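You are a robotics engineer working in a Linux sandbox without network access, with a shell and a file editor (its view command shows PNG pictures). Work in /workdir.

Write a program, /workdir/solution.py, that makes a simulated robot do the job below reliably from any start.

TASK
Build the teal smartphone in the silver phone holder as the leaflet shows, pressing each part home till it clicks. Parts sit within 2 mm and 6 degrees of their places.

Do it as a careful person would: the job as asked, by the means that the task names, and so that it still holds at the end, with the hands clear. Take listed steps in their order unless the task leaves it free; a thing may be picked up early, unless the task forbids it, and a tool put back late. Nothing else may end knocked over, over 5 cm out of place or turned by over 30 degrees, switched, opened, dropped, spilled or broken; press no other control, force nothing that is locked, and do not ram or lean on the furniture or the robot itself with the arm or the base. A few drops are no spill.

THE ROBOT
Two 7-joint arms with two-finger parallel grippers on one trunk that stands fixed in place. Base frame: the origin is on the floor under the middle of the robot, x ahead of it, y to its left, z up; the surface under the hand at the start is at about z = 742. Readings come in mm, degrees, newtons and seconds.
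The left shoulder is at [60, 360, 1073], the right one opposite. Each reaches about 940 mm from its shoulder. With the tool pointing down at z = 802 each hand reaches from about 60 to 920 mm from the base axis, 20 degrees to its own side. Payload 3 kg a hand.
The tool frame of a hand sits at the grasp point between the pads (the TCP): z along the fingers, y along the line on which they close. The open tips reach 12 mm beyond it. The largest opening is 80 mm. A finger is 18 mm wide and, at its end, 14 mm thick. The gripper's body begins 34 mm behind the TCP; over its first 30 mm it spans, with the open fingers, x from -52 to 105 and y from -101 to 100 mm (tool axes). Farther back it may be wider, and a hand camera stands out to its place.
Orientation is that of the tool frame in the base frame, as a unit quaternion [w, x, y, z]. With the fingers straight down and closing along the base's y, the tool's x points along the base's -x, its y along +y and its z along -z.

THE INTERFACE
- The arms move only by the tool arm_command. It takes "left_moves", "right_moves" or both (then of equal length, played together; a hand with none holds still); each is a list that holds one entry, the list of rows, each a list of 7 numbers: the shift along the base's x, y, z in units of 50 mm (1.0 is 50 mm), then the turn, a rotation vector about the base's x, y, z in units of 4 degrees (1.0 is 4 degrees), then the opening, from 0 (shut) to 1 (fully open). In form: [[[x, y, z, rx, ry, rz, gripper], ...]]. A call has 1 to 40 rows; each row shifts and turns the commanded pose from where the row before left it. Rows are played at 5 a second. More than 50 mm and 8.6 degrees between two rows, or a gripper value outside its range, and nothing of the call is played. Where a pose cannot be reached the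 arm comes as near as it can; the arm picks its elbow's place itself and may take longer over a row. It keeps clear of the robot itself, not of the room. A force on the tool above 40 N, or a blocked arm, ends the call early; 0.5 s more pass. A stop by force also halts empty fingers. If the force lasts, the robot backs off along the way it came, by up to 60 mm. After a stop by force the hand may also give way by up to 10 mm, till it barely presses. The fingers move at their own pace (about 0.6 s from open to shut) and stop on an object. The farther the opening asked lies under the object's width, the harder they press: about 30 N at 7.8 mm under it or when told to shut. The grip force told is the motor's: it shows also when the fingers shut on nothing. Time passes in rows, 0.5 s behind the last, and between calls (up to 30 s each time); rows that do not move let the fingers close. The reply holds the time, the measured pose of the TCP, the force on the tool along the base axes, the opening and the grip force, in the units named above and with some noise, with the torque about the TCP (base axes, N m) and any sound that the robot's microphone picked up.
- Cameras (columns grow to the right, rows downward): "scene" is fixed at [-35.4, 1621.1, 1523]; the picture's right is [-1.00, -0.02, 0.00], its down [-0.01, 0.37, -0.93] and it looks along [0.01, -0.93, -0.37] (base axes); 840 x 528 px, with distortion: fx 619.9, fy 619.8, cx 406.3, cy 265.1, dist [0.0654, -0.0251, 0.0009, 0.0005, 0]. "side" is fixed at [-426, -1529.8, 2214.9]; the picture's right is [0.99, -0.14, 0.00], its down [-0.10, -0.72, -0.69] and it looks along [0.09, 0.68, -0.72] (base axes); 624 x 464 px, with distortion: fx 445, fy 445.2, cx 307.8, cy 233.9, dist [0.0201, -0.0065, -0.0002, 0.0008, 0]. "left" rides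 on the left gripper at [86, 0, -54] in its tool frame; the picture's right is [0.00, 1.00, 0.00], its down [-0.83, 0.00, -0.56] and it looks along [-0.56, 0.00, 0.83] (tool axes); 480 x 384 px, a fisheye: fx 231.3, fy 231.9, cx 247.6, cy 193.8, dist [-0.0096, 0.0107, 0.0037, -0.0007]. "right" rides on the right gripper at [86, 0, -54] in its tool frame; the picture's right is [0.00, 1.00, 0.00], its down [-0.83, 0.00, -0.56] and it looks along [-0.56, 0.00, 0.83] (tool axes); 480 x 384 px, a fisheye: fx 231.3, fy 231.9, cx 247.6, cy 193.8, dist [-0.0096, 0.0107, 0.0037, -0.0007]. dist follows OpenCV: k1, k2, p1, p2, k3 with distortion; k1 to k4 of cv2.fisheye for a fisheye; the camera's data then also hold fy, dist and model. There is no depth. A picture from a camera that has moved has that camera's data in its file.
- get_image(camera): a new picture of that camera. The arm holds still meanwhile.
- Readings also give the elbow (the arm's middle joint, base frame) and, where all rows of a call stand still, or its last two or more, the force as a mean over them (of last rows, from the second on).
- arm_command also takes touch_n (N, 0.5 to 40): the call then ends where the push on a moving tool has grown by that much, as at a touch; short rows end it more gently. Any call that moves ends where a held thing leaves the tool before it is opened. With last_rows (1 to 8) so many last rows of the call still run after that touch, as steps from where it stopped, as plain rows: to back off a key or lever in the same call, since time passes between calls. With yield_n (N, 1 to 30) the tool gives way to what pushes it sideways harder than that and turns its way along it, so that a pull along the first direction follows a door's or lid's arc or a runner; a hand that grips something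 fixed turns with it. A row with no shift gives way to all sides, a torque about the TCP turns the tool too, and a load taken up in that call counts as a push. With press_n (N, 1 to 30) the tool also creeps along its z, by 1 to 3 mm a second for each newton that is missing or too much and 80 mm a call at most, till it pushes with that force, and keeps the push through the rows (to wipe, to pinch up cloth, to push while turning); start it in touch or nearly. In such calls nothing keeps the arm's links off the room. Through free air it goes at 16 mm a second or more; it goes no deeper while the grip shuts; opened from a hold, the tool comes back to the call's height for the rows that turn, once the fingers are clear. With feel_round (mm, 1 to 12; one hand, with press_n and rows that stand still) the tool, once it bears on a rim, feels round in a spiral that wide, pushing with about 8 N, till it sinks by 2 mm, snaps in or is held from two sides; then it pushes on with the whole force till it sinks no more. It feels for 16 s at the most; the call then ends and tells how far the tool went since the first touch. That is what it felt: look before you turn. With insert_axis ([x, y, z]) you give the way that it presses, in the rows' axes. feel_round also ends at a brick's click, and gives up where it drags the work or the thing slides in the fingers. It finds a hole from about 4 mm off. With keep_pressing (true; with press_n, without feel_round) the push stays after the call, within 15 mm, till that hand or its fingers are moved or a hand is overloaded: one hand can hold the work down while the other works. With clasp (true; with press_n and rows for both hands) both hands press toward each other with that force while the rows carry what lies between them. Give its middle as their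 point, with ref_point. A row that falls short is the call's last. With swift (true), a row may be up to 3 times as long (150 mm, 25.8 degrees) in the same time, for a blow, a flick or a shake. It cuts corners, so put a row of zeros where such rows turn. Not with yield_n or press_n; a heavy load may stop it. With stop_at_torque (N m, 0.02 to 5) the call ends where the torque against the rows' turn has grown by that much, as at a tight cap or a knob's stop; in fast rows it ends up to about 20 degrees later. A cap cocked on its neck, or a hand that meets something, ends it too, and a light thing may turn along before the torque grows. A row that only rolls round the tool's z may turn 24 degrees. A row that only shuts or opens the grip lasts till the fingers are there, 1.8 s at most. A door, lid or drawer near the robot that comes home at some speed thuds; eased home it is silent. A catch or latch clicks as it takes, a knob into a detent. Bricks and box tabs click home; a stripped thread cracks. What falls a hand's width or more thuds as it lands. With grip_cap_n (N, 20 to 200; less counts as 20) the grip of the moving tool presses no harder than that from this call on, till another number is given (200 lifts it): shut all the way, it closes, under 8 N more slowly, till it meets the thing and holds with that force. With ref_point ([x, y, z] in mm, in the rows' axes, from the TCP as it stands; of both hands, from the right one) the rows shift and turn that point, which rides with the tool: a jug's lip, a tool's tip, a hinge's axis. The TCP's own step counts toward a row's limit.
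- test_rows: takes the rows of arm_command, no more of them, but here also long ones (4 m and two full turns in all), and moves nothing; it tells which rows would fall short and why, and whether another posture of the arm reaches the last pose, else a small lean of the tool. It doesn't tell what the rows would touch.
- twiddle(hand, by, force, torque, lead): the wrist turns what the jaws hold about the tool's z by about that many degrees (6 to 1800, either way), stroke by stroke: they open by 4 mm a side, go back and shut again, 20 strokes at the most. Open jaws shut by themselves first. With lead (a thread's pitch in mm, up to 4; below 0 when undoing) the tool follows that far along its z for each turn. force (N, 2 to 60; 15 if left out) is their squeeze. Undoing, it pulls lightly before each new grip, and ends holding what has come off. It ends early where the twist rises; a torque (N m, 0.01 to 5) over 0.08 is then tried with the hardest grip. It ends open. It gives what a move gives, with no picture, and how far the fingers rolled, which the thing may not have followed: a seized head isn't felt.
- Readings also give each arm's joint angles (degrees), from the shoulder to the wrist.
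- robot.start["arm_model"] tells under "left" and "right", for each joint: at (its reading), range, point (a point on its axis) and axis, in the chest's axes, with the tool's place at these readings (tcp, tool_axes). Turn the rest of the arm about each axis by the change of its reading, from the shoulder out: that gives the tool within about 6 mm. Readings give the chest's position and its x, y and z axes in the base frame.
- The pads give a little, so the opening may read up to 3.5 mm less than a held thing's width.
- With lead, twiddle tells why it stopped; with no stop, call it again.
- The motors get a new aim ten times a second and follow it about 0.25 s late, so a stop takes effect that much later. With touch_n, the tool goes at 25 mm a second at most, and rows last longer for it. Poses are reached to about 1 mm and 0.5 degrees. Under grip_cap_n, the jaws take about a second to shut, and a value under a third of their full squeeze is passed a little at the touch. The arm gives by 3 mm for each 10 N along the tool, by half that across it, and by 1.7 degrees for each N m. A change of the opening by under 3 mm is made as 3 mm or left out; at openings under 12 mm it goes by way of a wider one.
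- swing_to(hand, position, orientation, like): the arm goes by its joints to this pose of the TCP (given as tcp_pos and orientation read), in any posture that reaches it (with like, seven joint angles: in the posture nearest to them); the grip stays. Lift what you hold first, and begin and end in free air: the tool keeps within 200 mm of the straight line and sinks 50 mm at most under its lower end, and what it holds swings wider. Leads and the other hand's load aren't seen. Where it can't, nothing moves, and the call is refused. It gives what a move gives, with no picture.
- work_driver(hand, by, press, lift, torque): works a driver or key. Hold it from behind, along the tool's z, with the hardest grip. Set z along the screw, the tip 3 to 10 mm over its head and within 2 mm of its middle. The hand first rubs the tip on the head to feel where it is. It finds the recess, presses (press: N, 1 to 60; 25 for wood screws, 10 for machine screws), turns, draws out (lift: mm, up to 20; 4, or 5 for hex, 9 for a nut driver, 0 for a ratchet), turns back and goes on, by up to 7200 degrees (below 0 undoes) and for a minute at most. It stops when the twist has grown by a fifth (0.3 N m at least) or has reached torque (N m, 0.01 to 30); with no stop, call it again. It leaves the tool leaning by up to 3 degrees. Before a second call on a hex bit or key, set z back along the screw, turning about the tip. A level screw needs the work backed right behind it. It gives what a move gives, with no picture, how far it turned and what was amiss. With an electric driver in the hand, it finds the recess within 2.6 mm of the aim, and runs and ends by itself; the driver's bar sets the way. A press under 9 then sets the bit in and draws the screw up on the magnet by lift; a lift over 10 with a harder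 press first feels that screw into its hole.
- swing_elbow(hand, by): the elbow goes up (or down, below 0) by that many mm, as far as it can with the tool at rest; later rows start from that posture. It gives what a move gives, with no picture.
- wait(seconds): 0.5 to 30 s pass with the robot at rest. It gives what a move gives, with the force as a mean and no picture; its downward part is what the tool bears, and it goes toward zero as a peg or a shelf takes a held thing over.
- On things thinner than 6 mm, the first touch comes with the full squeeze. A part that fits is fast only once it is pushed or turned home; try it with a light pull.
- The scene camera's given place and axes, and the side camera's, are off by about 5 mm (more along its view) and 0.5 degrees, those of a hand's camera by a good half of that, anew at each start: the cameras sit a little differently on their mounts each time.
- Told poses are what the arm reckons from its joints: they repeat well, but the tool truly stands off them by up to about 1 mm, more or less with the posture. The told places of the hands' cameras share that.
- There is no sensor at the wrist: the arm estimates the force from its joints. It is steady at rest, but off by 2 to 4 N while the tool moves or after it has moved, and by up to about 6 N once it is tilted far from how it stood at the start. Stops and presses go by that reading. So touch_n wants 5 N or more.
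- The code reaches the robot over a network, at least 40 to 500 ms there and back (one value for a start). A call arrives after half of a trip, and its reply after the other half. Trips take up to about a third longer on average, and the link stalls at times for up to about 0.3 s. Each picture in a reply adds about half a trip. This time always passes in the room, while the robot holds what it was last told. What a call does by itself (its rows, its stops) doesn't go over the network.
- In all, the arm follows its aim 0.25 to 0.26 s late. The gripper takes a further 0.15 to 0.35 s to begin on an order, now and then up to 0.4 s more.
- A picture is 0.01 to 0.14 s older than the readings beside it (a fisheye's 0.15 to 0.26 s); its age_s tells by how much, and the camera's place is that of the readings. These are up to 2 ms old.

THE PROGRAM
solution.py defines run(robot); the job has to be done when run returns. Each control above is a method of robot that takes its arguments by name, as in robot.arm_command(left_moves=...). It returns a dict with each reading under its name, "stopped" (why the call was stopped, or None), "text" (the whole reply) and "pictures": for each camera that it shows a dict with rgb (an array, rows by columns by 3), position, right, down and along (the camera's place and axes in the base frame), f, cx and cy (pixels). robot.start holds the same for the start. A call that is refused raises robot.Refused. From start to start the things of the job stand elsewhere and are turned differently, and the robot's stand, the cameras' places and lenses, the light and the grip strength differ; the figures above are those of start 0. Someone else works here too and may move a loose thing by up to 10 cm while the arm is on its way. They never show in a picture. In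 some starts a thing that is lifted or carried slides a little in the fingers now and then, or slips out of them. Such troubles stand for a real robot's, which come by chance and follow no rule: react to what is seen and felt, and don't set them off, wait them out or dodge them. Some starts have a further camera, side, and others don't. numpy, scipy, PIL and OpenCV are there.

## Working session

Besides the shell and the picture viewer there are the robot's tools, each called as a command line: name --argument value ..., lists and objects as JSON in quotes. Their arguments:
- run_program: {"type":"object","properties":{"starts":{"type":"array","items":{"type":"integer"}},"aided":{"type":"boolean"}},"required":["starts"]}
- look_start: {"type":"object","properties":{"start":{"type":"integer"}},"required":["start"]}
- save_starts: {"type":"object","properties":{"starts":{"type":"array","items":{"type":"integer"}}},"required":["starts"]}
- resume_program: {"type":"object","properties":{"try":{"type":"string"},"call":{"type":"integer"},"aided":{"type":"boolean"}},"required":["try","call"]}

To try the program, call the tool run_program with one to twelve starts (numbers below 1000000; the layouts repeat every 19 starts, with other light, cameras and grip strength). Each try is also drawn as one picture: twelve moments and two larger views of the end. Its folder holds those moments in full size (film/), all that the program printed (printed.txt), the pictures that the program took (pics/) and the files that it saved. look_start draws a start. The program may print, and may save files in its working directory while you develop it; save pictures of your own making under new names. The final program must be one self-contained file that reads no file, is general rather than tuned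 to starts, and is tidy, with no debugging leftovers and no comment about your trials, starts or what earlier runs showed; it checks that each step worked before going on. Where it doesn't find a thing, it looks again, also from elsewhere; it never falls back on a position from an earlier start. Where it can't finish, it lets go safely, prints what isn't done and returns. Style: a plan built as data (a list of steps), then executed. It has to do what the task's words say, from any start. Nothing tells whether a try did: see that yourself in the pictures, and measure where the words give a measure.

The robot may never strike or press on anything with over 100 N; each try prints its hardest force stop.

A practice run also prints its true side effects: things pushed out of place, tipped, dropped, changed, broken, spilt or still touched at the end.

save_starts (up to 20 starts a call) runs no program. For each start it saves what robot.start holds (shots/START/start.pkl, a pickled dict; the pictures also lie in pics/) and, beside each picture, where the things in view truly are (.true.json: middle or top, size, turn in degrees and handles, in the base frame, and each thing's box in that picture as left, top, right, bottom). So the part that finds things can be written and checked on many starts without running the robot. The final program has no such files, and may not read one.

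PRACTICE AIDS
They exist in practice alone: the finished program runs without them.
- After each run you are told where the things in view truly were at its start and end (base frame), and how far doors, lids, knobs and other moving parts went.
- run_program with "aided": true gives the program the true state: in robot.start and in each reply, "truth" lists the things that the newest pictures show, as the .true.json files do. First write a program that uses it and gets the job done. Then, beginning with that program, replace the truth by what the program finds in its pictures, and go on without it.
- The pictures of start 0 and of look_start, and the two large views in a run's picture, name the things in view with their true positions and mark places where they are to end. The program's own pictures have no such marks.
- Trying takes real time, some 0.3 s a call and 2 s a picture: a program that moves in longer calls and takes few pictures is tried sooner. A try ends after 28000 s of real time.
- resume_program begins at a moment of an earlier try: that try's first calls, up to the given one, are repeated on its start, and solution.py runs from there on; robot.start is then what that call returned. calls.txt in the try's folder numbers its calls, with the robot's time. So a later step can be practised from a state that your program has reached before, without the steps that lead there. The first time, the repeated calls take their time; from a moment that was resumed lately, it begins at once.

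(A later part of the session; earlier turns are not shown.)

run_program --starts '[173,192,211,162,169,156,157,152,153,155,159,165]' --aided true

```text
start 173: the program ran to its end; ended at 1863 s after 1160 calls; force stops 0; side effects: none; picture: runs/040_start173/film.png
truly, at the start (base frame, mm): phone frame middle [580.0, 172.0, 745.0], turned 120.0 degrees; main board middle [737.0, 28.0, 756.0], turned -87.0 degrees; charging board middle [511.0, -102.0, 745.0], turned 4.0 degrees; processor shield middle [540.0, -463.0, 744.0], turned 56.0 degrees; earpiece middle [493.0, 2.0, 745.0], turned -83.0 degrees; main camera middle [522.0, -171.0, 745.0], turned 63.0 degrees; wide camera middle [589.0, -470.0, 745.0], turned 24.0 degrees; zoom camera middle [708.0, -314.0, 745.0], turned 48.0 degrees; loudspeaker middle [536.0, -353.0, 745.0], turned -179.0 degrees; headphone port middle [604.0, -598.0, 745.0], turned -41.0 degrees; slim battery middle [733.0, 118.0, 756.0], turned -87.0 degrees; back cover middle [618.0, 33.0, 748.0], turned 82.0 degrees; lens cap middle [481.0, -423.0, 743.0], turned 23.0 degrees; lens cap middle [561.0, -530.0, 744.0], turned 84.0 degrees; fingerprint reader middle [587.0, -356.0, 744.0], turned -129.0 degrees; board rest middle [737.0, 28.0, 747.0], turned -87.0 degrees
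truly, at the end (base frame, mm): phone frame middle [680.0, -180.0, 759.0], turned -90.0 degrees; main board middle [716.0, -180.0, 762.0], turned -90.0 degrees; charging board middle [625.0, -180.0, 762.0], turned -90.0 degrees; slim battery middle [666.0, -180.0, 762.0], turned -90.0 degrees; back cover middle [680.0, -180.0, 765.0], turned -90.0 degrees; cleaning caddy middle [535.0, 465.0, 757.0], turned -90.0 degrees; screen cleaner bottle middle [720.0, 565.0, 791.0], turned -90.0 degrees; spray cap middle [720.0, 500.0, 756.0], turned -90.0 degrees; swab tube middle [717.0, 435.0, 784.0], turned -90.0 degrees; dust brush middle [715.0, 375.0, 793.0], turned -90.0 degrees
The phone is built.
phon:6 char:6 main:6 earp:6 radi:8 proc:6 wide:6 main:6 zoom:6 loud:6 vibr:6 head:8 batt:8 back:6 lens:6 lens:6 lens:8 fing:6 {'snap': 17} t 1863.0 real 1850 cpu 224

start 192: the program ran to its end; ended at 2174 s after 1230 calls; force stops 1, the hardest at 40 N; side effects: none; picture: runs/040_start192/film.png
truly, at the start (base frame, mm): phone frame middle [580.0, 172.0, 745.0], turned 120.0 degrees; main board middle [737.0, 28.0, 756.0], turned -87.0 degrees; charging board middle [511.0, -102.0, 745.0], turned 4.0 degrees; processor shield middle [540.0, -463.0, 744.0], turned 56.0 degrees; earpiece middle [493.0, 2.0, 745.0], turned -83.0 degrees; main camera middle [522.0, -171.0, 745.0], turned 63.0 degrees; loudspeaker middle [536.0, -353.0, 745.0], turned -179.0 degrees; slim battery middle [733.0, 118.0, 756.0], turned -87.0 degrees; back cover middle [618.0, 33.0, 748.0], turned 82.0 degrees; lens cap middle [481.0, -423.0, 743.0], turned 23.0 degrees; fingerprint reader middle [587.0, -356.0, 744.0], turned -129.0 degrees
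truly, at the end (base frame, mm): phone frame middle [680.0, -180.0, 759.0], turned -90.0 degrees; main board middle [716.0, -180.0, 762.0], turned -90.0 degrees; charging board middle [625.0, -180.0, 762.0], turned -90.0 degrees; processor shield middle [705.0, -164.0, 763.0], turned 90.0 degrees; radio shield middle [705.0, -196.0, 763.0], turned 90.0 degrees; earpiece middle [742.0, -180.0, 762.0], turned -90.0 degrees; main camera middle [726.0, -164.0, 764.0], turned 91.0 degrees; wide camera middle [726.0, -180.0, 764.0], turned 0.0 degrees; zoom camera middle [726.0, -196.0, 764.0], turned 89.0 degrees; loudspeaker middle [625.0, -165.0, 764.0], turned -90.0 degrees; vibration unit middle [625.0, -189.0, 763.0], turned 89.0 degrees; headphone port middle [625.0, -200.0, 763.0], turned -90.0 degrees; slim battery middle [666.0, -180.0, 762.0], turned -90.0 degrees; back cover middle [680.0, -180.0, 765.0], turned -90.0 degrees; cleaning caddy middle [535.0, 465.0, 757.0], turned -90.0 degrees; screen cleaner bottle middle [720.0, 565.0, 791.0], turned -90.0 degrees
battery: the left hand was stopped: stopped in row 4 (left hand): the force on the tool changed by as much as was asked; the commanded pose now lies on the row's line, as far along as the tool got; trying again
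battery: the left hand was stopped: stopped in row 4 (left hand): the force on the tool changed by as much as was asked; the commanded pose now lies on the row's line, as far along as the tool got; trying again
battery: the left hand was stopped: stopped in row 4 (left hand): the force on the tool changed by as much as was asked; the commanded pose now lies on the row's line, as far along as the tool got; trying again
battery: the left hand was stopped: stopped in row 4 (left hand): the force on the tool changed by as much as was asked; the commanded pose now lies on the row's line, as far along as the tool got; trying again
battery: the left hand was stopped: stopped in row 4 (left hand): the force on the tool changed by as much as was asked; the commanded pose now lies on the row's line, as far along as the tool got; trying again
battery: the left hand was stopped: stopped in row 4 (left hand): the force on the tool changed by as much as was asked; the commanded pose now lies on the row's line, as far along as the tool got; trying again
battery: the left hand was stopped: stopped in row 4 (left hand): the force on the tool changed by as much as was asked; the commanded pose now lies on the row's line, as far along as the tool got; trying again
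battery: the left hand was stopped: stopped in row 4 (left hand): the force on the tool changed by as much as was asked; the commanded pose now lies on the row's line, as far along as the tool got; trying again
battery: the left hand was stopped: stopped in row 4 (left hand): the force on the tool changed by as much as was asked; the commanded pose now lies on the row's line, as far along as the tool got; trying again
lens cap: the right hand was stopped: stopped in row 2 (right hand): the force on the tool passed its limit at 40 N (the readings are from after the stop); the commanded pose is now the measured one; trying again
The phone is built.
phon:6 char:6 main:6 earp:6 radi:8 proc:6 wide:6 main:6 zoom:6 loud:6 vibr:6 head:8 batt:14 back:12 lens:6 lens:6 lens:10 fing:6 {'snap': 17} t 2174.0 real 2035 cpu 246

start 211: the program ran to its end; ended at 1878 s after 1141 calls; force stops 0; side effects: none; picture: runs/040_start211/film.png
truly, at the start (base frame, mm): phone frame middle [580.0, 172.0, 745.0], turned 120.0 degrees; main board middle [737.0, 28.0, 756.0], turned -87.0 degrees; charging board middle [511.0, -102.0, 745.0], turned 4.0 degrees; processor shield middle [540.0, -463.0, 744.0], turned 56.0 degrees; radio shield middle [869.0, -408.0, 744.0], turned 98.0 degrees; earpiece middle [493.0, 2.0, 745.0], turned -83.0 degrees; main camera middle [522.0, -171.0, 745.0], turned 63.0 degrees; wide camera middle [589.0, -470.0, 745.0], turned 24.0 degrees; zoom camera middle [708.0, -314.0, 745.0], turned 48.0 degrees; loudspeaker middle [536.0, -353.0, 745.0], turned -179.0 degrees; vibration unit middle [589.0, -60.0, 744.0], turned -1.0 degrees; headphone port middle [604.0, -598.0, 745.0], turned -41.0 degrees; slim battery middle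 [733.0, 118.0, 756.0], turned -87.0 degrees; back cover middle [618.0, 33.0, 748.0], turned 82.0 degrees; lens cap middle [481.0, -423.0, 743.0], turned 23.0 degrees; lens cap middle [561.0, -530.0, 744.0], turned 84.0 degrees
truly, at the end (base frame, mm): phone frame middle [680.0, -180.0, 759.0], turned -90.0 degrees; main board middle [716.0, -180.0, 762.0], turned -90.0 degrees; charging board middle [625.0, -180.0, 762.0], turned -90.0 degrees; processor shield middle [706.0, -165.0, 763.0], turned 90.0 degrees; radio shield middle [706.0, -196.0, 763.0], turned 90.0 degrees; loudspeaker middle [625.0, -166.0, 764.0], turned -90.0 degrees; slim battery middle [666.0, -180.0, 762.0], turned -90.0 degrees; back cover middle [680.0, -180.0, 765.0], turned -90.0 degrees; cleaning caddy middle [535.0, 465.0, 757.0], turned -90.0 degrees; screen cleaner bottle middle [720.0, 565.0, 791.0], turned -90.0 degrees; spray cap middle [720.0, 500.0, 756.0], turned -90.0 degrees; swab tube middle [717.0, 435.0, 784.0], turned -90.0 degrees; dust brush middle [715.0, 375.0, 793.0], turned -90.0 degrees
The phone is built.
phon:6 char:6 main:6 earp:6 radi:8 proc:6 wide:6 main:6 zoom:6 loud:6 vibr:6 head:8 batt:8 back:6 lens:6 lens:6 lens:8 fing:6 {'snap': 17} t 1877.6 real 1887 cpu 229

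start 162: the program ran to its end; ended at 1764 s after 1071 calls; force stops 0; side effects: none; picture: runs/040_start162/film.png
truly, at the start (base frame, mm): phone frame middle [450.0, 143.0, 745.0], turned -95.0 degrees; main board middle [592.0, 194.0, 756.0], turned -87.0 degrees; charging board middle [413.0, -117.0, 745.0], turned -63.0 degrees; processor shield middle [376.0, -267.0, 744.0], turned -3.0 degrees; radio shield middle [437.0, -243.0, 744.0], turned 42.0 degrees; earpiece middle [518.0, 51.0, 745.0], turned 30.0 degrees; main camera middle [566.0, -181.0, 745.0], turned -102.0 degrees; wide camera middle [514.0, -120.0, 745.0], turned 69.0 degrees; zoom camera middle [559.0, -149.0, 745.0], turned -79.0 degrees; loudspeaker middle [532.0, -316.0, 745.0], turned -59.0 degrees; vibration unit middle [591.0, -148.0, 744.0], turned -151.0 degrees; headphone port middle [330.0, -300.0, 744.0], turned 115.0 degrees; slim battery middle [587.0, 284.0, 756.0], turned -87.0 degrees; back cover middle [493.0, 302.0, 748.0], turned -3.0 degrees; lens cap middle [357.0, -126.0, 744.0], turned -171.0 degrees; lens cap middle [370.0, -35.0, 744.0], turned 160.0 degrees
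truly, at the end (base frame, mm): phone frame middle [530.0, -30.0, 759.0], turned -90.0 degrees; main board middle [566.0, -30.0, 762.0], turned -90.0 degrees; charging board middle [475.0, -30.0, 762.0], turned -90.0 degrees; zoom camera middle [577.0, -46.0, 764.0], turned -90.0 degrees; slim battery middle [516.0, -30.0, 762.0], turned -90.0 degrees; back cover middle [530.0, -30.0, 765.0], turned -90.0 degrees; lens cap middle [577.0, -14.0, 772.0], turned -156.0 degrees; lens cap middle [577.0, -30.0, 772.0], turned 175.0 degrees; lens cap middle [577.0, -46.0, 772.0], turned 73.0 degrees; fingerprint reader middle [546.0, -30.0, 772.0], turned -103.0 degrees; cleaning caddy middle [385.0, 615.0, 757.0], turned -90.0 degrees; dust brush middle [565.0, 525.0, 793.0], turned -90.0 degrees; swab tube middle [567.0, 585.0, 784.0], turned -90.0 degrees; spray cap middle [570.0, 650.0, 756.0], turned -90.0 degrees; screen cleaner bottle middle [570.0, 715.0, 791.0], turned -90.0 degrees
The phone is built.
phon:6 char:6 main:6 earp:6 radi:6 proc:6 wide:6 main:6 zoom:6 loud:6 vibr:6 head:8 batt:6 back:6 lens:6 lens:6 lens:6 fing:6 {'snap': 17} t 1764.1 real 1802 cpu 207

start 169: the program ran to its end; ended at 2019 s after 1269 calls; force stops 0; side effects: none; picture: runs/040_start169/film.png
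truly, at the start (base frame, mm): phone frame middle [568.0, 283.0, 745.0], turned 145.0 degrees; main board middle [688.0, 171.0, 756.0], turned -88.0 degrees; charging board middle [510.0, 142.0, 756.0], turned 60.0 degrees; processor shield middle [471.0, -221.0, 744.0], turned -24.0 degrees; radio shield middle [534.0, -194.0, 744.0], turned 41.0 degrees; earpiece middle [458.0, -123.0, 745.0], turned 175.0 degrees; main camera middle [501.0, -35.0, 745.0], turned -2.0 degrees; wide camera middle [536.0, -388.0, 745.0], turned 66.0 degrees; zoom camera middle [673.0, -386.0, 745.0], turned 78.0 degrees; loudspeaker middle [662.0, -190.0, 745.0], turned 165.0 degrees; vibration unit middle [680.0, -157.0, 744.0], turned 17.0 degrees; slim battery middle [684.0, 261.0, 756.0], turned -88.0 degrees; back cover middle [520.0, 149.0, 748.0], turned -80.0 degrees; lens cap middle [576.0, -251.0, 744.0], turned 13.0 degrees; lens cap middle [431.0, -285.0, 743.0], turned -134.0 degrees; fingerprint reader middle [508.0, -337.0, 744.0], turned -64.0 degrees
truly, at the end (base frame, mm): phone frame middle [630.0, -80.0, 759.0], turned -90.0 degrees; main board middle [666.0, -79.0, 762.0], turned -90.0 degrees; charging board middle [575.0, -80.0, 762.0], turned -90.0 degrees; main camera middle [676.0, -63.0, 764.0], turned -1.0 degrees; wide camera middle [676.0, -79.0, 764.0], turned -1.0 degrees; zoom camera middle [676.0, -95.0, 764.0], turned 90.0 degrees; slim battery middle [616.0, -80.0, 762.0], turned -90.0 degrees; back cover middle [630.0, -80.0, 765.0], turned -90.0 degrees; lens cap middle [676.0, -64.0, 772.0], turned 99.0 degrees; lens cap middle [676.0, -80.0, 772.0], turned 35.0 degrees; fingerprint reader middle [646.0, -80.0, 772.0], turned -63.0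 degrees; cleaning caddy middle [485.0, 565.0, 757.0], turned -90.0 degrees; swab tube middle [667.0, 535.0, 784.0], turned -90.0 degrees; dust brush middle [665.0, 475.0, 793.0], turned -90.0 degrees; screen cleaner bottle middle [670.0, 665.0, 791.0], turned -90.0 degrees; spray cap middle [670.0, 600.0, 756.0], turned -90.0 degrees
back cover: the left hand was stopped: stopped in row 4 (left hand): the held thing left the tool; the commanded pose is now the measured one; trying again
The phone is built.
phon:6 char:10 main:6 earp:12 radi:6 proc:6 wide:8 main:6 zoom:6 loud:6 vibr:6 head:8 batt:6 back:13 lens:6 lens:6 lens:8 fing:6 {'snap': 17} t 2019.2 real 1981 cpu 262

start 156: the program ran to its end; ended at 2248 s after 1139 calls; force stops 0; side effects: none; picture: runs/040_start156/film.png
truly, at the start (base frame, mm): phone frame middle [369.0, 19.0, 745.0], turned -165.0 degrees; main board middle [620.0, 120.0, 756.0], turned -94.0 degrees; charging board middle [515.0, 16.0, 745.0], turned -177.0 degrees; processor shield middle [434.0, -253.0, 744.0], turned 177.0 degrees; radio shield middle [551.0, -390.0, 744.0], turned 108.0 degrees; earpiece middle [467.0, 27.0, 745.0], turned -111.0 degrees; main camera middle [461.0, -378.0, 745.0], turned 83.0 degrees; wide camera middle [485.0, -214.0, 745.0], turned 137.0 degrees; zoom camera middle [656.0, -74.0, 745.0], turned 7.0 degrees; loudspeaker middle [379.0, -149.0, 745.0], turned 87.0 degrees; vibration unit middle [656.0, -110.0, 744.0], turned 54.0 degrees; headphone port middle [449.0, -337.0, 745.0], turned -52.0 degrees; slim battery middle [626.0, 210.0, 756.0], turned -94.0 degrees; back cover middle [500.0, 157.0, 748.0], turned 2.0 degrees; lens cap middle [572.0, -163.0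, 744.0], turned 45.0 degrees; lens cap middle [356.0, -289.0, 744.0], turned 6.0 degrees
truly, at the end (base frame, mm): phone frame middle [530.0, -79.0, 759.0], turned -90.0 degrees; main board middle [566.0, -79.0, 762.0], turned -90.0 degrees; charging board middle [475.0, -79.0, 762.0], turned -91.0 degrees; back cover middle [530.0, -79.0, 765.0], turned -90.0 degrees; lens cap middle [576.0, -79.0, 772.0], turned 50.0 degrees; lens cap middle [576.0, -63.0, 772.0], turned 4.0 degrees; lens cap middle [576.0, -95.0, 772.0], turned 170.0 degrees; fingerprint reader middle [546.0, -79.0, 772.0], turned -105.0 degrees; cleaning caddy middle [385.0, 565.0, 757.0], turned -90.0 degrees; swab tube middle [567.0, 535.0, 784.0], turned -90.0 degrees; dust brush middle [565.0, 475.0, 793.0], turned -90.0 degrees; screen cleaner bottle middle [570.0, 665.0, 791.0], turned -90.0 degrees; spray cap middle [570.0, 600.0, 756.0], turned -90.0 degrees; leaflet middle [733.0, 780.0, 875.0], turned -90.0 degrees
The phone is built.
phon:6 char:6 main:6 earp:6 radi:6 proc:6 wide:6 main:6 zoom:6 loud:6 vibr:8 head:6 batt:6 back:6 lens:6 lens:6 lens:31 fing:6 {'snap': 17} t 2247.3 real 2014 cpu 258

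start 157: the program ran to its end; ended at 1819 s after 1130 calls; force stops 0; side effects: none; picture: runs/040_start157/film.png
truly, at the start (base frame, mm): phone frame middle [415.0, -47.0, 745.0], turned -88.0 degrees; main board middle [571.0, 32.0, 756.0], turned -76.0 degrees; charging board middle [392.0, -51.0, 749.0], turned -32.0 degrees; processor shield middle [325.0, -223.0, 742.0], turned -98.0 degrees; radio shield middle [359.0, -305.0, 744.0], turned 86.0 degrees; earpiece middle [362.0, -449.0, 745.0], turned 33.0 degrees; main camera middle [436.0, -365.0, 745.0], turned 22.0 degrees; wide camera middle [406.0, -467.0, 745.0], turned 12.0 degrees; zoom camera middle [422.0, -304.0, 745.0], turned -50.0 degrees; loudspeaker middle [517.0, -326.0, 745.0], turned 80.0 degrees; vibration unit middle [405.0, -130.0, 744.0], turned -125.0 degrees; headphone port middle [402.0, -350.0, 745.0], turned 14.0 degrees; slim battery middle [550.0, 120.0, 756.0], turned -76.0 degrees; back cover middle [425.0, 151.0, 748.0], turned -66.0 degrees; lens cap middle [347.0, -185.0, 744.0], turned -77.0 degrees; lens cap middle [655.0, -473.0, 744.0], turned 149.0 degrees
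truly, at the end (base frame, mm): phone frame middle [530.0, -180.0, 759.0], turned -90.0 degrees; main board middle [566.0, -180.0, 762.0], turned -90.0 degrees; charging board middle [475.0, -180.0, 762.0], turned -90.0 degrees; processor shield middle [555.0, -164.0, 763.0], turned -90.0 degrees; radio shield middle [555.0, -196.0, 763.0], turned 90.0 degrees; earpiece middle [592.0, -180.0, 762.0], turned 90.0 degrees; zoom camera middle [576.0, -196.0, 764.0], turned -91.0 degrees; loudspeaker middle [475.0, -165.0, 764.0], turned 90.0 degrees; vibration unit middle [475.0, -189.0, 763.0], turned -91.0 degrees; slim battery middle [516.0, -180.0, 762.0], turned -90.0 degrees; back cover middle [530.0, -180.0, 765.0], turned -90.0 degrees; lens cap middle [576.0, -180.0, 772.0], turned -179.0 degrees; lens cap middle [576.0, -164.0, 772.0], turned 143.0 degrees; fingerprint reader middle [546.0, -180.0, 772.0], turned 159.0 degrees; cleaning caddy middle [385.0, 465.0, 757.0], turned -90.0 degrees; screen cleaner bottle middle [570.0, 565.0, 791.0], turned -90.0 degrees
processor shield: the right hand was stopped: stopped in row 3 (right hand): the held thing left the tool; the commanded pose is now the measured one; trying again
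The phone is built.
phon:10 char:6 main:6 earp:6 radi:6 proc:18 wide:6 main:6 zoom:6 loud:6 vibr:6 head:6 batt:6 back:6 lens:6 lens:6 lens:6 fing:6 {'snap': 17} t 1819.3 real 1871 cpu 269

start 152: the program ran to its end; ended at 1621 s after 1076 calls; force stops 0; side effects: none; picture: runs/040_start152/film.png
truly, at the start (base frame, mm): phone frame middle [537.0, 46.0, 745.0], turned -97.0 degrees; main board middle [718.0, 179.0, 756.0], turned -106.0 degrees; charging board middle [566.0, 235.0, 745.0], turned 33.0 degrees; processor shield middle [515.0, -375.0, 744.0], turned -106.0 degrees; radio shield middle [669.0, -393.0, 744.0], turned -179.0 degrees; earpiece middle [647.0, -242.0, 745.0], turned 136.0 degrees; main camera middle [757.0, -155.0, 745.0], turned 26.0 degrees; wide camera middle [555.0, -247.0, 745.0], turned -16.0 degrees; zoom camera middle [609.0, -263.0, 745.0], turned -68.0 degrees; loudspeaker middle [467.0, -417.0, 745.0], turned -18.0 degrees; vibration unit middle [531.0, -307.0, 744.0], turned -51.0 degrees; headphone port middle [477.0, -24.0, 745.0], turned 63.0 degrees; slim battery middle [743.0, 265.0, 756.0], turned -106.0 degrees; back cover middle [508.0, 150.0, 748.0], turned -100.0 degrees; lens cap middle [511.0, -189.0, 744.0], turned -142.0 degrees; lens cap middle [556.0, -383.0, 744.0], turned 98.0 degrees
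truly, at the end (base frame, mm): phone frame middle [630.0, -79.0, 759.0], turned -90.0 degrees; main board middle [666.0, -79.0, 762.0], turned -90.0 degrees; charging board middle [575.0, -79.0, 762.0], turned -90.0 degrees; processor shield middle [655.0, -64.0, 763.0], turned -89.0 degrees; zoom camera middle [677.0, -95.0, 764.0], turned -90.0 degrees; loudspeaker middle [575.0, -65.0, 764.0], turned 91.0 degrees; slim battery middle [616.0, -79.0, 762.0], turned -90.0 degrees; back cover middle [630.0, -79.0, 765.0], turned -90.0 degrees; lens cap middle [676.0, -63.0, 772.0], turned -153.0 degrees; lens cap middle [676.0, -79.0, 772.0], turned 79.0 degrees; fingerprint reader middle [646.0, -79.0, 772.0], turned -20.0 degrees; cleaning caddy middle [485.0, 565.0, 757.0], turned -90.0 degrees; swab tube middle [667.0, 535.0, 784.0], turned -90.0 degrees; dust brush middle [665.0, 475.0, 793.0], turned -90.0 degrees; screen cleaner bottle middle [670.0, 665.0, 791.0], turned -90.0 degrees; spray cap middle [670.0, 600.0, 756.0], turned -90.0 degrees
main board: the left hand was stopped: stopped in row 9 (left hand): the held thing left the tool; the commanded pose is now the measured one; trying again
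The phone is built.
phon:6 char:6 main:13 earp:6 radi:6 proc:6 wide:6 main:6 zoom:6 loud:6 vibr:6 head:6 batt:6 back:6 lens:6 lens:6 lens:6 fing:6 {'snap': 17} t 1620.6 real 1658 cpu 202

start 153: the program ran to its end; ended at 2213 s after 1275 calls; force stops 1, the hardest at 40 N; side effects: none; picture: runs/040_start153/film.png
truly, at the start (base frame, mm): phone frame middle [404.0, 34.0, 745.0], turned -8.0 degrees; main board middle [581.0, 125.0, 756.0], turned -90.0 degrees; charging board middle [431.0, -217.0, 745.0], turned 0.0 degrees; processor shield middle [654.0, -124.0, 744.0], turned 102.0 degrees; radio shield middle [584.0, -205.0, 744.0], turned 66.0 degrees; earpiece middle [519.0, -387.0, 745.0], turned -147.0 degrees; main camera middle [348.0, -167.0, 745.0], turned 132.0 degrees; wide camera middle [435.0, -289.0, 745.0], turned 69.0 degrees; zoom camera middle [462.0, -328.0, 745.0], turned -179.0 degrees; loudspeaker middle [505.0, -58.0, 745.0], turned 66.0 degrees; vibration unit middle [521.0, -334.0, 744.0], turned 144.0 degrees; headphone port middle [627.0, -248.0, 745.0], turned 112.0 degrees; slim battery middle [582.0, 215.0, 756.0], turned -90.0 degrees; back cover middle [756.0, 180.0, 748.0], turned 20.0 degrees; lens cap middle [556.0, -322.0, 744.0], turned -101.0 degrees; lens cap middle [486.0, -231.0, 744.0], turned 99.0 degrees
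truly, at the end (base frame, mm): phone frame middle [530.0, -129.0, 759.0], turned -90.0 degrees; main board middle [566.0, -129.0, 762.0], turned -90.0 degrees; charging board middle [475.0, -129.0, 762.0], turned -90.0 degrees; processor shield middle [556.0, -114.0, 763.0], turned -89.0 degrees; radio shield middle [556.0, -145.0, 763.0], turned 91.0 degrees; main camera middle [577.0, -113.0, 764.0], turned 180.0 degrees; wide camera middle [577.0, -129.0, 764.0], turned 1.0 degrees; zoom camera middle [577.0, -145.0, 764.0], turned -89.0 degrees; loudspeaker middle [475.0, -115.0, 764.0], turned 90.0 degrees; slim battery middle [516.0, -129.0, 762.0], turned -90.0 degrees; back cover middle [530.0, -129.0, 765.0], turned -90.0 degrees; lens cap middle [577.0, -129.0, 772.0], turned -67.0 degrees; lens cap middle [577.0, -145.0, 772.0], turned 110.0 degrees; lens cap middle [577.0, -113.0, 772.0], turned 26.0 degrees; fingerprint reader middle [546.0, -129.0, 772.0], turned 114.0 degrees; cleaning caddy middle [385.0, 515.0, 757.0], turned -90.0 degrees
the right hand was stopped: stopped in row 2 (right hand): the force on the tool passed its limit at 40 N (the readings are from after the stop); the commanded pose is now the measured one; trying again
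radio shield: it slid in the fingers; trying again
The phone is built.
phon:6 char:6 main:6 earp:6 radi:10 proc:8 wide:6 main:6 zoom:6 loud:6 vibr:6 head:8 batt:6 back:10 lens:6 lens:6 lens:10 fing:6 {'snap': 17} t 2212.7 real 1957 cpu 251

start 155: the program ran to its end; ended at 1993 s after 1048 calls; force stops 0; side effects: none; picture: runs/040_start155/film.png
truly, at the start (base frame, mm): phone frame middle [403.0, 4.0, 745.0], turned -2.0 degrees; main board middle [593.0, 174.0, 756.0], turned -90.0 degrees; charging board middle [436.0, -254.0, 745.0], turned -91.0 degrees; processor shield middle [614.0, -15.0, 744.0], turned -99.0 degrees; radio shield middle [535.0, -344.0, 744.0], turned -131.0 degrees; earpiece middle [400.0, -118.0, 745.0], turned -2.0 degrees; main camera middle [599.0, -425.0, 745.0], turned 94.0 degrees; wide camera middle [416.0, -355.0, 745.0], turned -4.0 degrees; zoom camera middle [520.0, -174.0, 745.0], turned -158.0 degrees; loudspeaker middle [684.0, -199.0, 745.0], turned 179.0 degrees; vibration unit middle [452.0, -394.0, 744.0], turned 149.0 degrees; headphone port middle [397.0, -183.0, 745.0], turned 138.0 degrees; slim battery middle [594.0, 264.0, 756.0], turned -90.0 degrees; back cover middle [455.0, 206.0, 748.0], turned -15.0 degrees; lens cap middle [428.0, -171.0, 744.0], turned 71.0 degrees; lens cap middle [394.0, -423.0, 744.0], turned 142.0 degrees
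truly, at the end (base frame, mm): phone frame middle [530.0, -79.0, 759.0], turned -90.0 degrees; main board middle [566.0, -79.0, 762.0], turned -90.0 degrees; charging board middle [475.0, -79.0, 762.0], turned -90.0 degrees; zoom camera middle [577.0, -95.0, 764.0], turned -90.0 degrees; slim battery middle [516.0, -79.0, 762.0], turned -90.0 degrees; back cover middle [530.0, -79.0, 765.0], turned -90.0 degrees; lens cap middle [577.0, -64.0, 772.0], turned 63.0 degrees; lens cap middle [577.0, -96.0, 772.0], turned -167.0 degrees; lens cap middle [577.0, -80.0, 772.0], turned 107.0 degrees; fingerprint reader middle [546.0, -80.0, 772.0], turned -136.0 degrees; cleaning caddy middle [385.0, 565.0, 757.0], turned -90.0 degrees; swab tube middle [567.0, 535.0, 784.0], turned -90.0 degrees; dust brush middle [565.0, 475.0, 793.0], turned -90.0 degrees; screen cleaner bottle middle [570.0, 665.0, 791.0], turned -90.0 degrees; spray cap middle [570.0, 600.0, 756.0], turned -90.0 degrees; leaflet middle [733.0, 780.0, 875.0], turned -90.0 degrees
The phone is built.
phon:6 char:6 main:6 earp:6 radi:6 proc:8 wide:6 main:6 zoom:6 loud:6 vibr:6 head:6 batt:6 back:6 lens:6 lens:6 lens:6 fing:6 {'snap': 17} t 1992.6 real 1866 cpu 220

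start 159: the program ran to its end; ended at 1892 s after 1024 calls; force stops 0; side effects: none; picture: runs/040_start159/film.png
truly, at the start (base frame, mm): phone frame middle [426.0, 109.0, 745.0], turned -80.0 degrees; main board middle [557.0, 241.0, 756.0], turned -90.0 degrees; charging board middle [452.0, 198.0, 745.0], turned -92.0 degrees; processor shield middle [449.0, -107.0, 744.0], turned -120.0 degrees; radio shield middle [436.0, -199.0, 744.0], turned 102.0 degrees; earpiece middle [557.0, -155.0, 745.0], turned -178.0 degrees; main camera middle [450.0, -332.0, 745.0], turned -115.0 degrees; wide camera middle [395.0, -192.0, 745.0], turned 0.0 degrees; zoom camera middle [407.0, -79.0, 745.0], turned -149.0 degrees; loudspeaker middle [530.0, -243.0, 745.0], turned 153.0 degrees; vibration unit middle [415.0, -377.0, 744.0], turned 129.0 degrees; headphone port middle [524.0, -134.0, 745.0], turned -178.0 degrees; slim battery middle [557.0, 331.0, 756.0], turned -90.0 degrees; back cover middle [461.0, 321.0, 748.0], turned -160.0 degrees; lens cap middle [582.0, -196.0, 744.0], turned -35.0 degrees; lens cap middle [343.0, -134.0, 744.0], turned -101.0 degrees
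truly, at the end (base frame, mm): phone frame middle [530.0, -30.0, 759.0], turned -90.0 degrees; main board middle [566.0, -30.0, 762.0], turned -90.0 degrees; charging board middle [475.0, -30.0, 762.0], turned -90.0 degrees; slim battery middle [516.0, -30.0, 762.0], turned -91.0 degrees; back cover middle [530.0, -30.0, 765.0], turned -90.0 degrees; lens cap middle [576.0, -30.0, 772.0], turned -18.0 degrees; lens cap middle [576.0, -14.0, 772.0], turned -100.0 degrees; lens cap middle [576.0, -46.0, 772.0], turned 20.0 degrees; fingerprint reader middle [546.0, -30.0, 772.0], turned 179.0 degrees; cleaning caddy middle [385.0, 615.0, 757.0], turned -90.0 degrees; dust brush middle [565.0, 525.0, 793.0], turned -90.0 degrees; swab tube middle [567.0, 585.0, 784.0], turned -90.0 degrees; screen cleaner bottle middle [570.0, 715.0, 791.0], turned -90.0 degrees; board rest middle [557.0, 241.0, 747.0], turned -90.0 degrees
The phone is built.
phon:6 char:6 main:6 earp:6 radi:6 proc:6 wide:6 main:6 zoom:6 loud:6 vibr:6 head:6 batt:6 back:6 lens:6 lens:6 lens:6 fing:6 {'snap': 17} t 1891.7 real 1827 cpu 224

start 165: the program ran to its end; ended at 1771 s after 1125 calls; force stops 0; side effects: none; picture: runs/040_start165/film.png
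truly, at the start (base frame, mm): phone frame middle [399.0, 156.0, 745.0], turned -159.0 degrees; main board middle [627.0, 279.0, 756.0], turned -95.0 degrees; charging board middle [606.0, 98.0, 745.0], turned -152.0 degrees; processor shield middle [565.0, -62.0, 744.0], turned 165.0 degrees; radio shield middle [365.0, -31.0, 744.0], turned 109.0 degrees; earpiece middle [492.0, -241.0, 745.0], turned 50.0 degrees; main camera middle [538.0, -143.0, 745.0], turned 129.0 degrees; wide camera middle [381.0, -337.0, 745.0], turned -176.0 degrees; zoom camera middle [486.0, 108.0, 745.0], turned -96.0 degrees; loudspeaker middle [379.0, 6.0, 745.0], turned 133.0 degrees; vibration unit middle [579.0, -235.0, 744.0], turned 127.0 degrees; headphone port middle [515.0, 145.0, 745.0], turned -169.0 degrees; slim battery middle [634.0, 368.0, 756.0], turned -95.0 degrees; back cover middle [404.0, 326.0, 748.0], turned 154.0 degrees; lens cap middle [625.0, -202.0, 744.0], turned -158.0 degrees; lens cap middle [548.0, -319.0, 744.0], turned -49.0 degrees
truly, at the end (base frame, mm): phone frame middle [530.0, 20.0, 759.0], turned -90.0 degrees; main board middle [566.0, 20.0, 762.0], turned -90.0 degrees; charging board middle [475.0, 20.0, 762.0], turned -90.0 degrees; main camera middle [576.0, 36.0, 764.0], turned 180.0 degrees; wide camera middle [576.0, 20.0, 764.0], turned 90.0 degrees; zoom camera middle [576.0, 4.0, 764.0], turned -89.0 degrees; loudspeaker middle [475.0, 35.0, 764.0], turned 89.0 degrees; slim battery middle [516.0, 20.0, 762.0], turned -90.0 degrees; back cover middle [530.0, 20.0, 765.0], turned -90.0 degrees; lens cap middle [576.0, 4.0, 772.0], turned -108.0 degrees; lens cap middle [576.0, 20.0, 772.0], turned -24.0 degrees; lens cap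 middle [576.0, 36.0, 772.0], turned -171.0 degrees; fingerprint reader middle [546.0, 20.0, 772.0], turned -108.0 degrees; cleaning caddy middle [385.0, 665.0, 757.0], turned -90.0 degrees; dust brush middle [565.0, 575.0, 793.0], turned -90.0 degrees; swab tube middle [567.0, 635.0, 784.0], turned -90.0 degrees
vibration unit: it slid in the fingers; trying again
The phone is built.
phon:6 char:6 main:6 earp:12 radi:6 proc:6 wide:6 main:6 zoom:6 loud:6 vibr:10 head:6 batt:6 back:6 lens:6 lens:6 lens:8 fing:6 {'snap': 17} t 1770.9 real 1855 cpu 230
```

```bash
cd /workdir/dev; blk(){ awk -v a="== $2" -v n="${3:-1}" '/== /{on=0} index($0,a){c++; if(c==n) on=1} on' ../runs/040_start$1/events.txt | grep -v "   phone" | cut -c1-250; echo; }; blk 192 battery; blk 192 back; blk 192 lens 3;  blk 169 earp; blk 165 earp; blk 156 lens 3
```

```text
107 == battery t 1338.9 real 1491 n 664
109   measure left batter > battery True [0.2, 0.94, -0.08] [732.6, 119.9, 753.4, -87.2, 0.0] ([733.0, 118.0], 753.0, -87.0, 0)
109   pick battery cost 0.4 hold [0.0, 0.0, 1.8, 0.0, 0.0] seatyaw False 54.0 62.0
109    sink 6.3/0 5.0/1 3.7/2 2.3/0 0.7/1 0.2/1 xy [ 1.  -0.4] F [0. 0.]
109   held w 53.0 39.7
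109   ! move the left hand was stopped: stopped in row 4 (left hand): the force on the tool changed by as much as was asked ([581.2, 120.8, 756.1, -89.8, 0.3], 53.0, 12.2, 15.4) 
109   ! in put_down
109   ! move the left hand was stopped: stopped in row 4 (left hand): the force on the tool changed by as much as was asked ([580.8, 122.1, 756.0, -90.3, 0.2], 53.0, 12.2, 15.4) 
109   ! in put_down
109   ! move the left hand was stopped: stopped in row 4 (left hand): the force on the tool changed by as much as was asked ([581.3, 121.1, 755.9, -89.8, 0.2], 53.0, 12.2, 15.4) 
109   ! in put_down
109   ! move the left hand was stopped: stopped in row 4 (left hand): the force on the tool changed by as much as was asked ([581.0, 120.6, 755.3, -90.2, 0.2], 53.0, 12.2, 15.8) 
109   ! in put_down
109   ! move the left hand was stopped: stopped in row 4 (left hand): the force on the tool changed by as much as was asked ([580.8, 121.6, 755.5, -89.7, 0.3], 53.0, 12.2, 15.6) 
109   ! in put_down
109   ! move the left hand was stopped: stopped in row 4 (left hand): the force on the tool changed by as much as was asked ([581.2, 120.8, 755.0, -90.2, 0.2], 53.0, 12.2, 15.9) 
109   ! in put_down
109   ! move the left hand was stopped: stopped in row 4 (left hand): the force on the tool changed by as much as was asked ([581.5, 121.8, 754.9, -90.2, 0.2], 53.0, 12.2, 15.9) 
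109   ! in put_down
109   ! move the left hand was stopped: stopped in row 4 (left hand): the force on the tool changed by as much as was asked ([581.1, 120.5, 754.7, -89.7, 0.2], 53.0, 12.2, 15.8) 
109   ! in put_down
109   ! move the left hand was stopped: stopped in row 4 (left hand): the force on the tool changed by as much as was asked ([581.1, 121.4, 754.4, -90.2, 0.5], 53.0, 12.2, 15.6) 
109   ! in put_down
109    sink 14.6/3 14.6/6 xy [ 0.6 -0.5] F [ 1. -0.]
109   put down [580.5, 122.1, 785.9, -89.8, 0.2]
111   measure right batter > battery False [-0.1, -0.01, 0.0] [583.3, 123.2, 745.3, -89.8, 0.0] ([581.0, 120.0], 753.0, -90.0, 1)
115   seek battery [588.8, 123.0, 742.0, -89.4, 0.0] [([581.0, 120.0], 753.0, -90.0, 1)]
117   measure right batter > battery True [0.0, 0.98, 0.0] [581.5, 121.9, 753.3, -90.3, 0.0] ([581.0, 120.0], 753.0, -90.0, 1)
117   pick battery cost 1.0 hold [0.0, 0.0, 2.6, 90.0, 0.0] seatyaw 90 52.0 60.0
117    sink 4.9/-0 3.5/-0 2.5/0 1.7/-0 0.6/0 -0.3/-0 xy [-0.2  0.1] F [ 1. -0.]
117   held w 51.2 39.3
119    sink 4.3/1 2.7/1 1.3/2 0.1/2 xy [-0.2 -0.6] F [1. 2.]
121   measure right batter > battery True [-1.32, 1.36, 0.4] ('SEAT', [-0.2, -0.0, 0.9, -0.3, 0.3], 'off 0.22') ([666.0, -180.0], 760.0, -90.0, 0)
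121   press [-0.0, 0.0, 6.0, 180.0, 0.0] 0
121    sink 5.7/0 4.1/0 3.7/2 3.7/5 3.6/8 3.5/12 3.4/15 2.5/17snap xy [0.6 0.1] F [-2. -0.]

121 == back cover t 1616.2 real 1676 n 786
123   measure right back c > back cover False [0.4, -5.41, 0.04] [616.4, 36.4, 742.9, 80.1, 0.0] ([564.0, 114.0], 742.0, 82.0, 0)
127   seek back cover [564.2, 116.2, 742.0, 82.4, 0.0] [([564.0, 114.0], 742.0, 82.0, 0)]
129   measure right back c > back cover True [0.0, 1.38, 0.0] [564.8, 115.4, 742.4, 82.4, 0.0] ([564.0, 114.0], 742.0, 82.0, 0)
129   pick back cover cost 0.5 hold [0.0, -4.0, 3.0, 90.0, 0.0] seatyaw 90 60.0 68.0
129    sink 6.9/-0 6.4/0 5.1/0 3.5/1 2.8/1 1.0/2 0.3/2 0.4/1 -0.9/2 xy [-0.6 -0.4] F [1. 1.]
129   held w 59.3 40.0
131    sink 3.9/0 2.8/0 1.9/-0 0.6/1 0.5/1 0.3/2 -0.5/2 xy [-0.3 -0.2] F [-1. -0.]
133   measure right back c > back cover True [-1.36, 1.19, -0.63] ('SEAT', [0.7, 0.3, 1.7, -0.0, 0.3], 'off 0.76') ([680.0, -180.0], 760.0, -90.0, 0)
133   press [0.0, -4.0, 10.0, 90.0, 0.0] 0
133    sink 5.2/0 4.9/2 4.8/3 4.7/7 4.6/11 4.5/14 4.4/18 4.0/22 2.9/23snap xy [0.1 0.3] F [-3. -1.]

145 == lens cap t 1925.5 real 1893 n 937
147   measure right lens c > lens cap True [0.26, 1.2, 0.0] [481.6, -422.5, 742.0, -8.1, 0.0] ([481.0, -423.0], 739.0, 23.0, 13)
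147   pick lens cap cost 0.6 hold [0.0, 0.0, 0.4, 15.0, 0.0] seatyaw False 12.0 20.0
147   ! move the right hand was stopped: stopped in row 2 (right hand): the force on the tool passed its limit at 40 N (the ([482.2, -422.9, 741.6, 6.8, 0.3], 19.5, 10.7, 0.2) 745.2/1 744.2/2 742.7/-0 741.6/-0 741.6/-0
147   ! in grasp
149   measure right lens c > lens cap True [-0.08, -0.04, 0.0] [481.5, -422.5, 742.0, -40.9, 0.0] ([481.0, -423.0], 739.0, 23.0, 13)
149   pick lens cap cost 0.5 hold [0.0, 0.0, 0.4, 45.0, 0.0] seatyaw False 12.0 20.0
149    sink 9.7/-1 7.9/-1 6.4/-3 5.2/-2 4.4/-2 3.5/-0 3.6/6 xy [-0.8 -0.2] F [-2.  1.]
149   held w 10.9 14.4
149    sink 9.6/0 8.2/-1 7.2/-1 6.2/0 5.7/2 4.7/3 4.6/4 3.4/4 3.2/6 xy [ 0.3 -0.2] F [-0. -0.]
149   put down [540.5, -158.0, 787.4, 14.9, 0.1]
151   measure right lens c > lens cap True [-0.02, 0.04, 0.0] [540.5, -157.7, 742.0, -29.6, 0.0] ([540.0, -159.0], 742.0, 29.0, 0)
151   pick lens cap cost 0.5 hold [-0.0, -1.0, 1.3, 90.0, 0.0] seatyaw 180 12.0 20.0
151    sink 3.1/-0 2.0/0 0.6/-1 0.6/-1 -0.5/0 xy [ 0.8 -0.3] F [ 0. -0.]
151   held w 10.9 15.2
153    sink 3.9/-0 2.9/-1 1.6/1 0.8/1 -0.5/2 xy [-0.4 -0.1] F [ 0. -2.]
155   measure right lens c > lens cap True [0.43, 0.35, 0.48] ('SEAT', [0.4, -0.3, 2.0, 84.8, 0.2], 'off 0.50') ([727.0, -195.0], 771.0, 59.0, 0)
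155   press [1.5, 0.0, 3.8, 180.0, 0.0] 0
155    sink 5.6/-0 4.5/0 4.1/2 4.0/5 3.8/8 3.8/12 3.6/14 2.4/17snap xy [0.4 0.3] F [-2. -0.]

53 == earpiece t 538.0 real 908 n 258
55   measure left earpie > earpiece True [1.87, -0.56, 0.0] [456.9, -122.5, 742.0, -5.8, 0.0] ([458.0, -123.0], 742.0, 175.0, 0)
55   pick earpiece cost 1.7 hold [0.0, 0.0, 2.1, -90.0, 0.0] seatyaw 90 15.0 23.0
55    sink 5.7/0 4.7/1 3.7/2 1.6/1 0.8/1 -0.7/1 xy [0.1 0.2] F [-0.  1.]
55   held w 14.1 14.4
57    sink 3.8/-0 2.4/-0 1.9/0 0.5/1 0.1/0 xy [ 0.2 -0.3] F [ 3. -1.]
59   measure left earpie > earpiece True [1.77, -0.37, 0.17] ('SEAT', [-0.3, 0.2, 1.5, 178.8, 0.3], 'off 0.37') ([693.0, -79.0], 760.0, -91.0, 0)
59   press [-0.0, -19.2, 6.0, -0.0, 0.0] 24.5
59    sink 3.3/6 3.1/9 2.9/12 2.9/15 2.8/18 2.7/21 2.6/25 2.6/27 2.6/29 xy [ 0.3 -0.9] F [-1. -2.]
61   measure left earpie > earpiece True [0.15, 0.45, 0.24] ('SEAT', [-0.1, -0.2, 1.4, -177.5, 0.3], 'off 0.29') ([692.0, -79.0], 760.0, -88.0, 0)
61   pick earpiece cost 2.6 hold [0.0, 0.0, 2.9, 180.0, 0.0] seatyaw 0 7.4 15.4
61    sink 5.0/-1 3.6/-1 1.8/0 0.6/0 -0.4/1 xy [ 0.8 -0.4] F [-1.  1.]
61   held w 6.4 23.7
63    sink 4.0/0 3.4/0 1.4/1 0.2/0 0.6/0 0.1/1 xy [0.1 0.1] F [ 0. -0.]
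65   measure left earpie > earpiece True [0.16, 0.4, 0.27] ('SEAT', [-0.3, -0.2, 1.5, 179.2, 0.4], 'off 0.39') ([692.0, -79.0], 760.0, -90.0, 0)
65   press [0.0, -19.3, 6.0, -0.0, 0.0] 24.5
65    sink 3.1/9 3.0/11 2.9/14 2.7/17 2.6/19 2.6/22 2.6/25 2.6/28 2.4/30snap xy [ 0.8 -0.3] F [2. 0.]

49 == earpiece t 464.2 real 828 n 214
51   measure left earpie > earpiece True [1.8, -0.48, 0.0] [491.3, -239.3, 742.0, 49.3, 0.0] ([492.0, -241.0], 742.0, 50.0, 0)
51   pick earpiece cost 1.2 hold [0.0, 0.0, 2.1, 180.0, 0.0] seatyaw 0 7.4 15.4
51    sink 4.8/0 4.2/1 3.0/1 1.7/1 0.8/0 -0.2/0 xy [-0.3 -0.4] F [-1.  0.]
51   held w 6.2 38.3
53    sink 3.7/0 2.9/1 0.6/-0 0.7/-0 -0.4/-1 xy [0. 0.] F [-0.  0.]
55   measure left earpie > earpiece True [1.81, 0.21, 0.38] ('SEAT', [-0.3, 0.0, 1.4, -179.9, 0.1], 'off 0.29') ([593.0, 21.0], 760.0, 90.0, 0)
55   press [0.0, -19.2, 6.0, 0.0, 0.0] 24.5
55    sink 4.2/1 3.5/3 3.3/6 3.0/10 3.3/14 3.1/18 3.0/21 2.9/25 2.8/30 xy [ 0.1 -0.6] F [-5.  2.]
57   measure left earpie > earpiece True [0.37, 0.47, 0.37] ('SEAT', [-0.0, -0.2, 1.5, -178.1, 0.1], 'off 0.21') ([593.0, 20.0], 760.0, 92.0, 0)
57   pick earpiece cost 1.0 hold [0.0, 0.0, 2.9, 180.0, 0.0] seatyaw 0 7.4 15.4
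57    sink 5.0/-0 3.5/0 2.8/0 1.7/-1 0.2/-0 xy [0.3 0.2] F [ 1. -1.]
57   held w 6.2 38.3
59    sink 3.8/-0 2.8/0 1.4/-1 0.6/1 0.5/2 0.5/3 0.5/3 0.4/5 0.2/8 xy [-0.1 -0.1] F [ 0. -0.]
61   measure left earpie > earpiece True [0.42, 0.51, 0.44] ('SEAT', [-0.2, -0.5, 1.6, 180.0, 0.2], 'off 0.55') ([592.0, 20.0], 760.0, 90.0, 0)
61   press [0.0, -19.3, 6.0, -0.0, 0.0] 24.5
61    sink 5.3/0 4.3/0 3.8/3 3.5/4 3.1/8 3.1/12 2.5/15snap xy [ 0.8 -0.6] F [-3.  1.]

129 == lens cap t 1836.7 real 1778 n 818
144   gather [('finger', 591.0, -334.0, 1.53)]
148   seek lens cap False [([576.0, -80.0], 770.0, 50.0, 0), ([576.0, -64.0], 770.0, 4.0, 0)]
148   seek lens cap [314.4, -190.3, 742.0, 90.0, 0.0] [([576.0, -80.0], 770.0, 50.0, 0), ([576.0, -64.0], 770.0, 4.0, 0)]
150   measure right lens c > lens cap False [-1.09, -1.3, 0.0] [315.8, -190.5, 742.7, -7.2, 0.0] ([576.0, -80.0], 770.0, 50.0, 0)
152   measure left lens c > lens cap False [-0.37, -0.54, 0.0] [312.5, 38.9, 746.5, 6.5, 0.0] ([576.0, -64.0], 770.0, 4.0, 0)
154   measure right lens c > lens cap True [0.04, -0.11, 0.0] [328.3, -444.6, 742.0, 41.4, 0.0] ([328.0, -445.0], 740.0, 72.0, 0)
154   pick lens cap cost -0.8 hold [-4.2, 4.2, 0.4, -45.0, 0.0] seatyaw False 12.0 20.0
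154    sink 10.0/0 8.9/-1 7.6/-0 5.8/2 5.0/2 4.1/0 3.1/0 2.1/2 2.1/6 xy [-0.1 -0.5] F [1. 0.]
154   held w 10.4 22.7
154    sink 11.1/-1 9.9/-1 8.5/-0 7.6/-0 6.4/-0 5.3/-2 4.8/1 4.7/6 xy [-0.1 -0.2] F [-0.  0.]
154   put down [389.4, -204.2, 787.6, 74.9, 0.0]
156   measure right lens c > lens cap True [-0.1, 0.01, 0.0] [390.5, -198.7, 742.0, 115.1, 0.0] ([390.0, -199.0], 742.0, 150.0, 0)
156   pick lens cap cost 0.2 hold [-0.7, 0.7, 1.3, -45.0, 0.0] seatyaw 180 12.0 20.0
156    sink 3.1/-0 2.2/-0 0.8/0 0.0/0 xy [-0.1  0.2] F [-0. -2.]
156   held w 10.7 21.7
158    sink 3.5/0 2.5/-0 1.6/0 0.0/1 xy [0.2 0.1] F [-1.  1.]
160   measure right lens c > lens cap True [0.46, 0.4, 0.41] ('SEAT', [0.2, 0.3, 2.0, -129.3, 0.2], 'off 0.39') ([577.0, -96.0], 771.0, 170.0, 0)
160   press [1.5, 0.0, 3.8, 180.0, 0.0] 0
160    sink 5.1/0 4.5/2 4.3/4 4.1/8 4.0/12 2.9/14snap xy [0.3 0.1] F [ 1. -2.]
```

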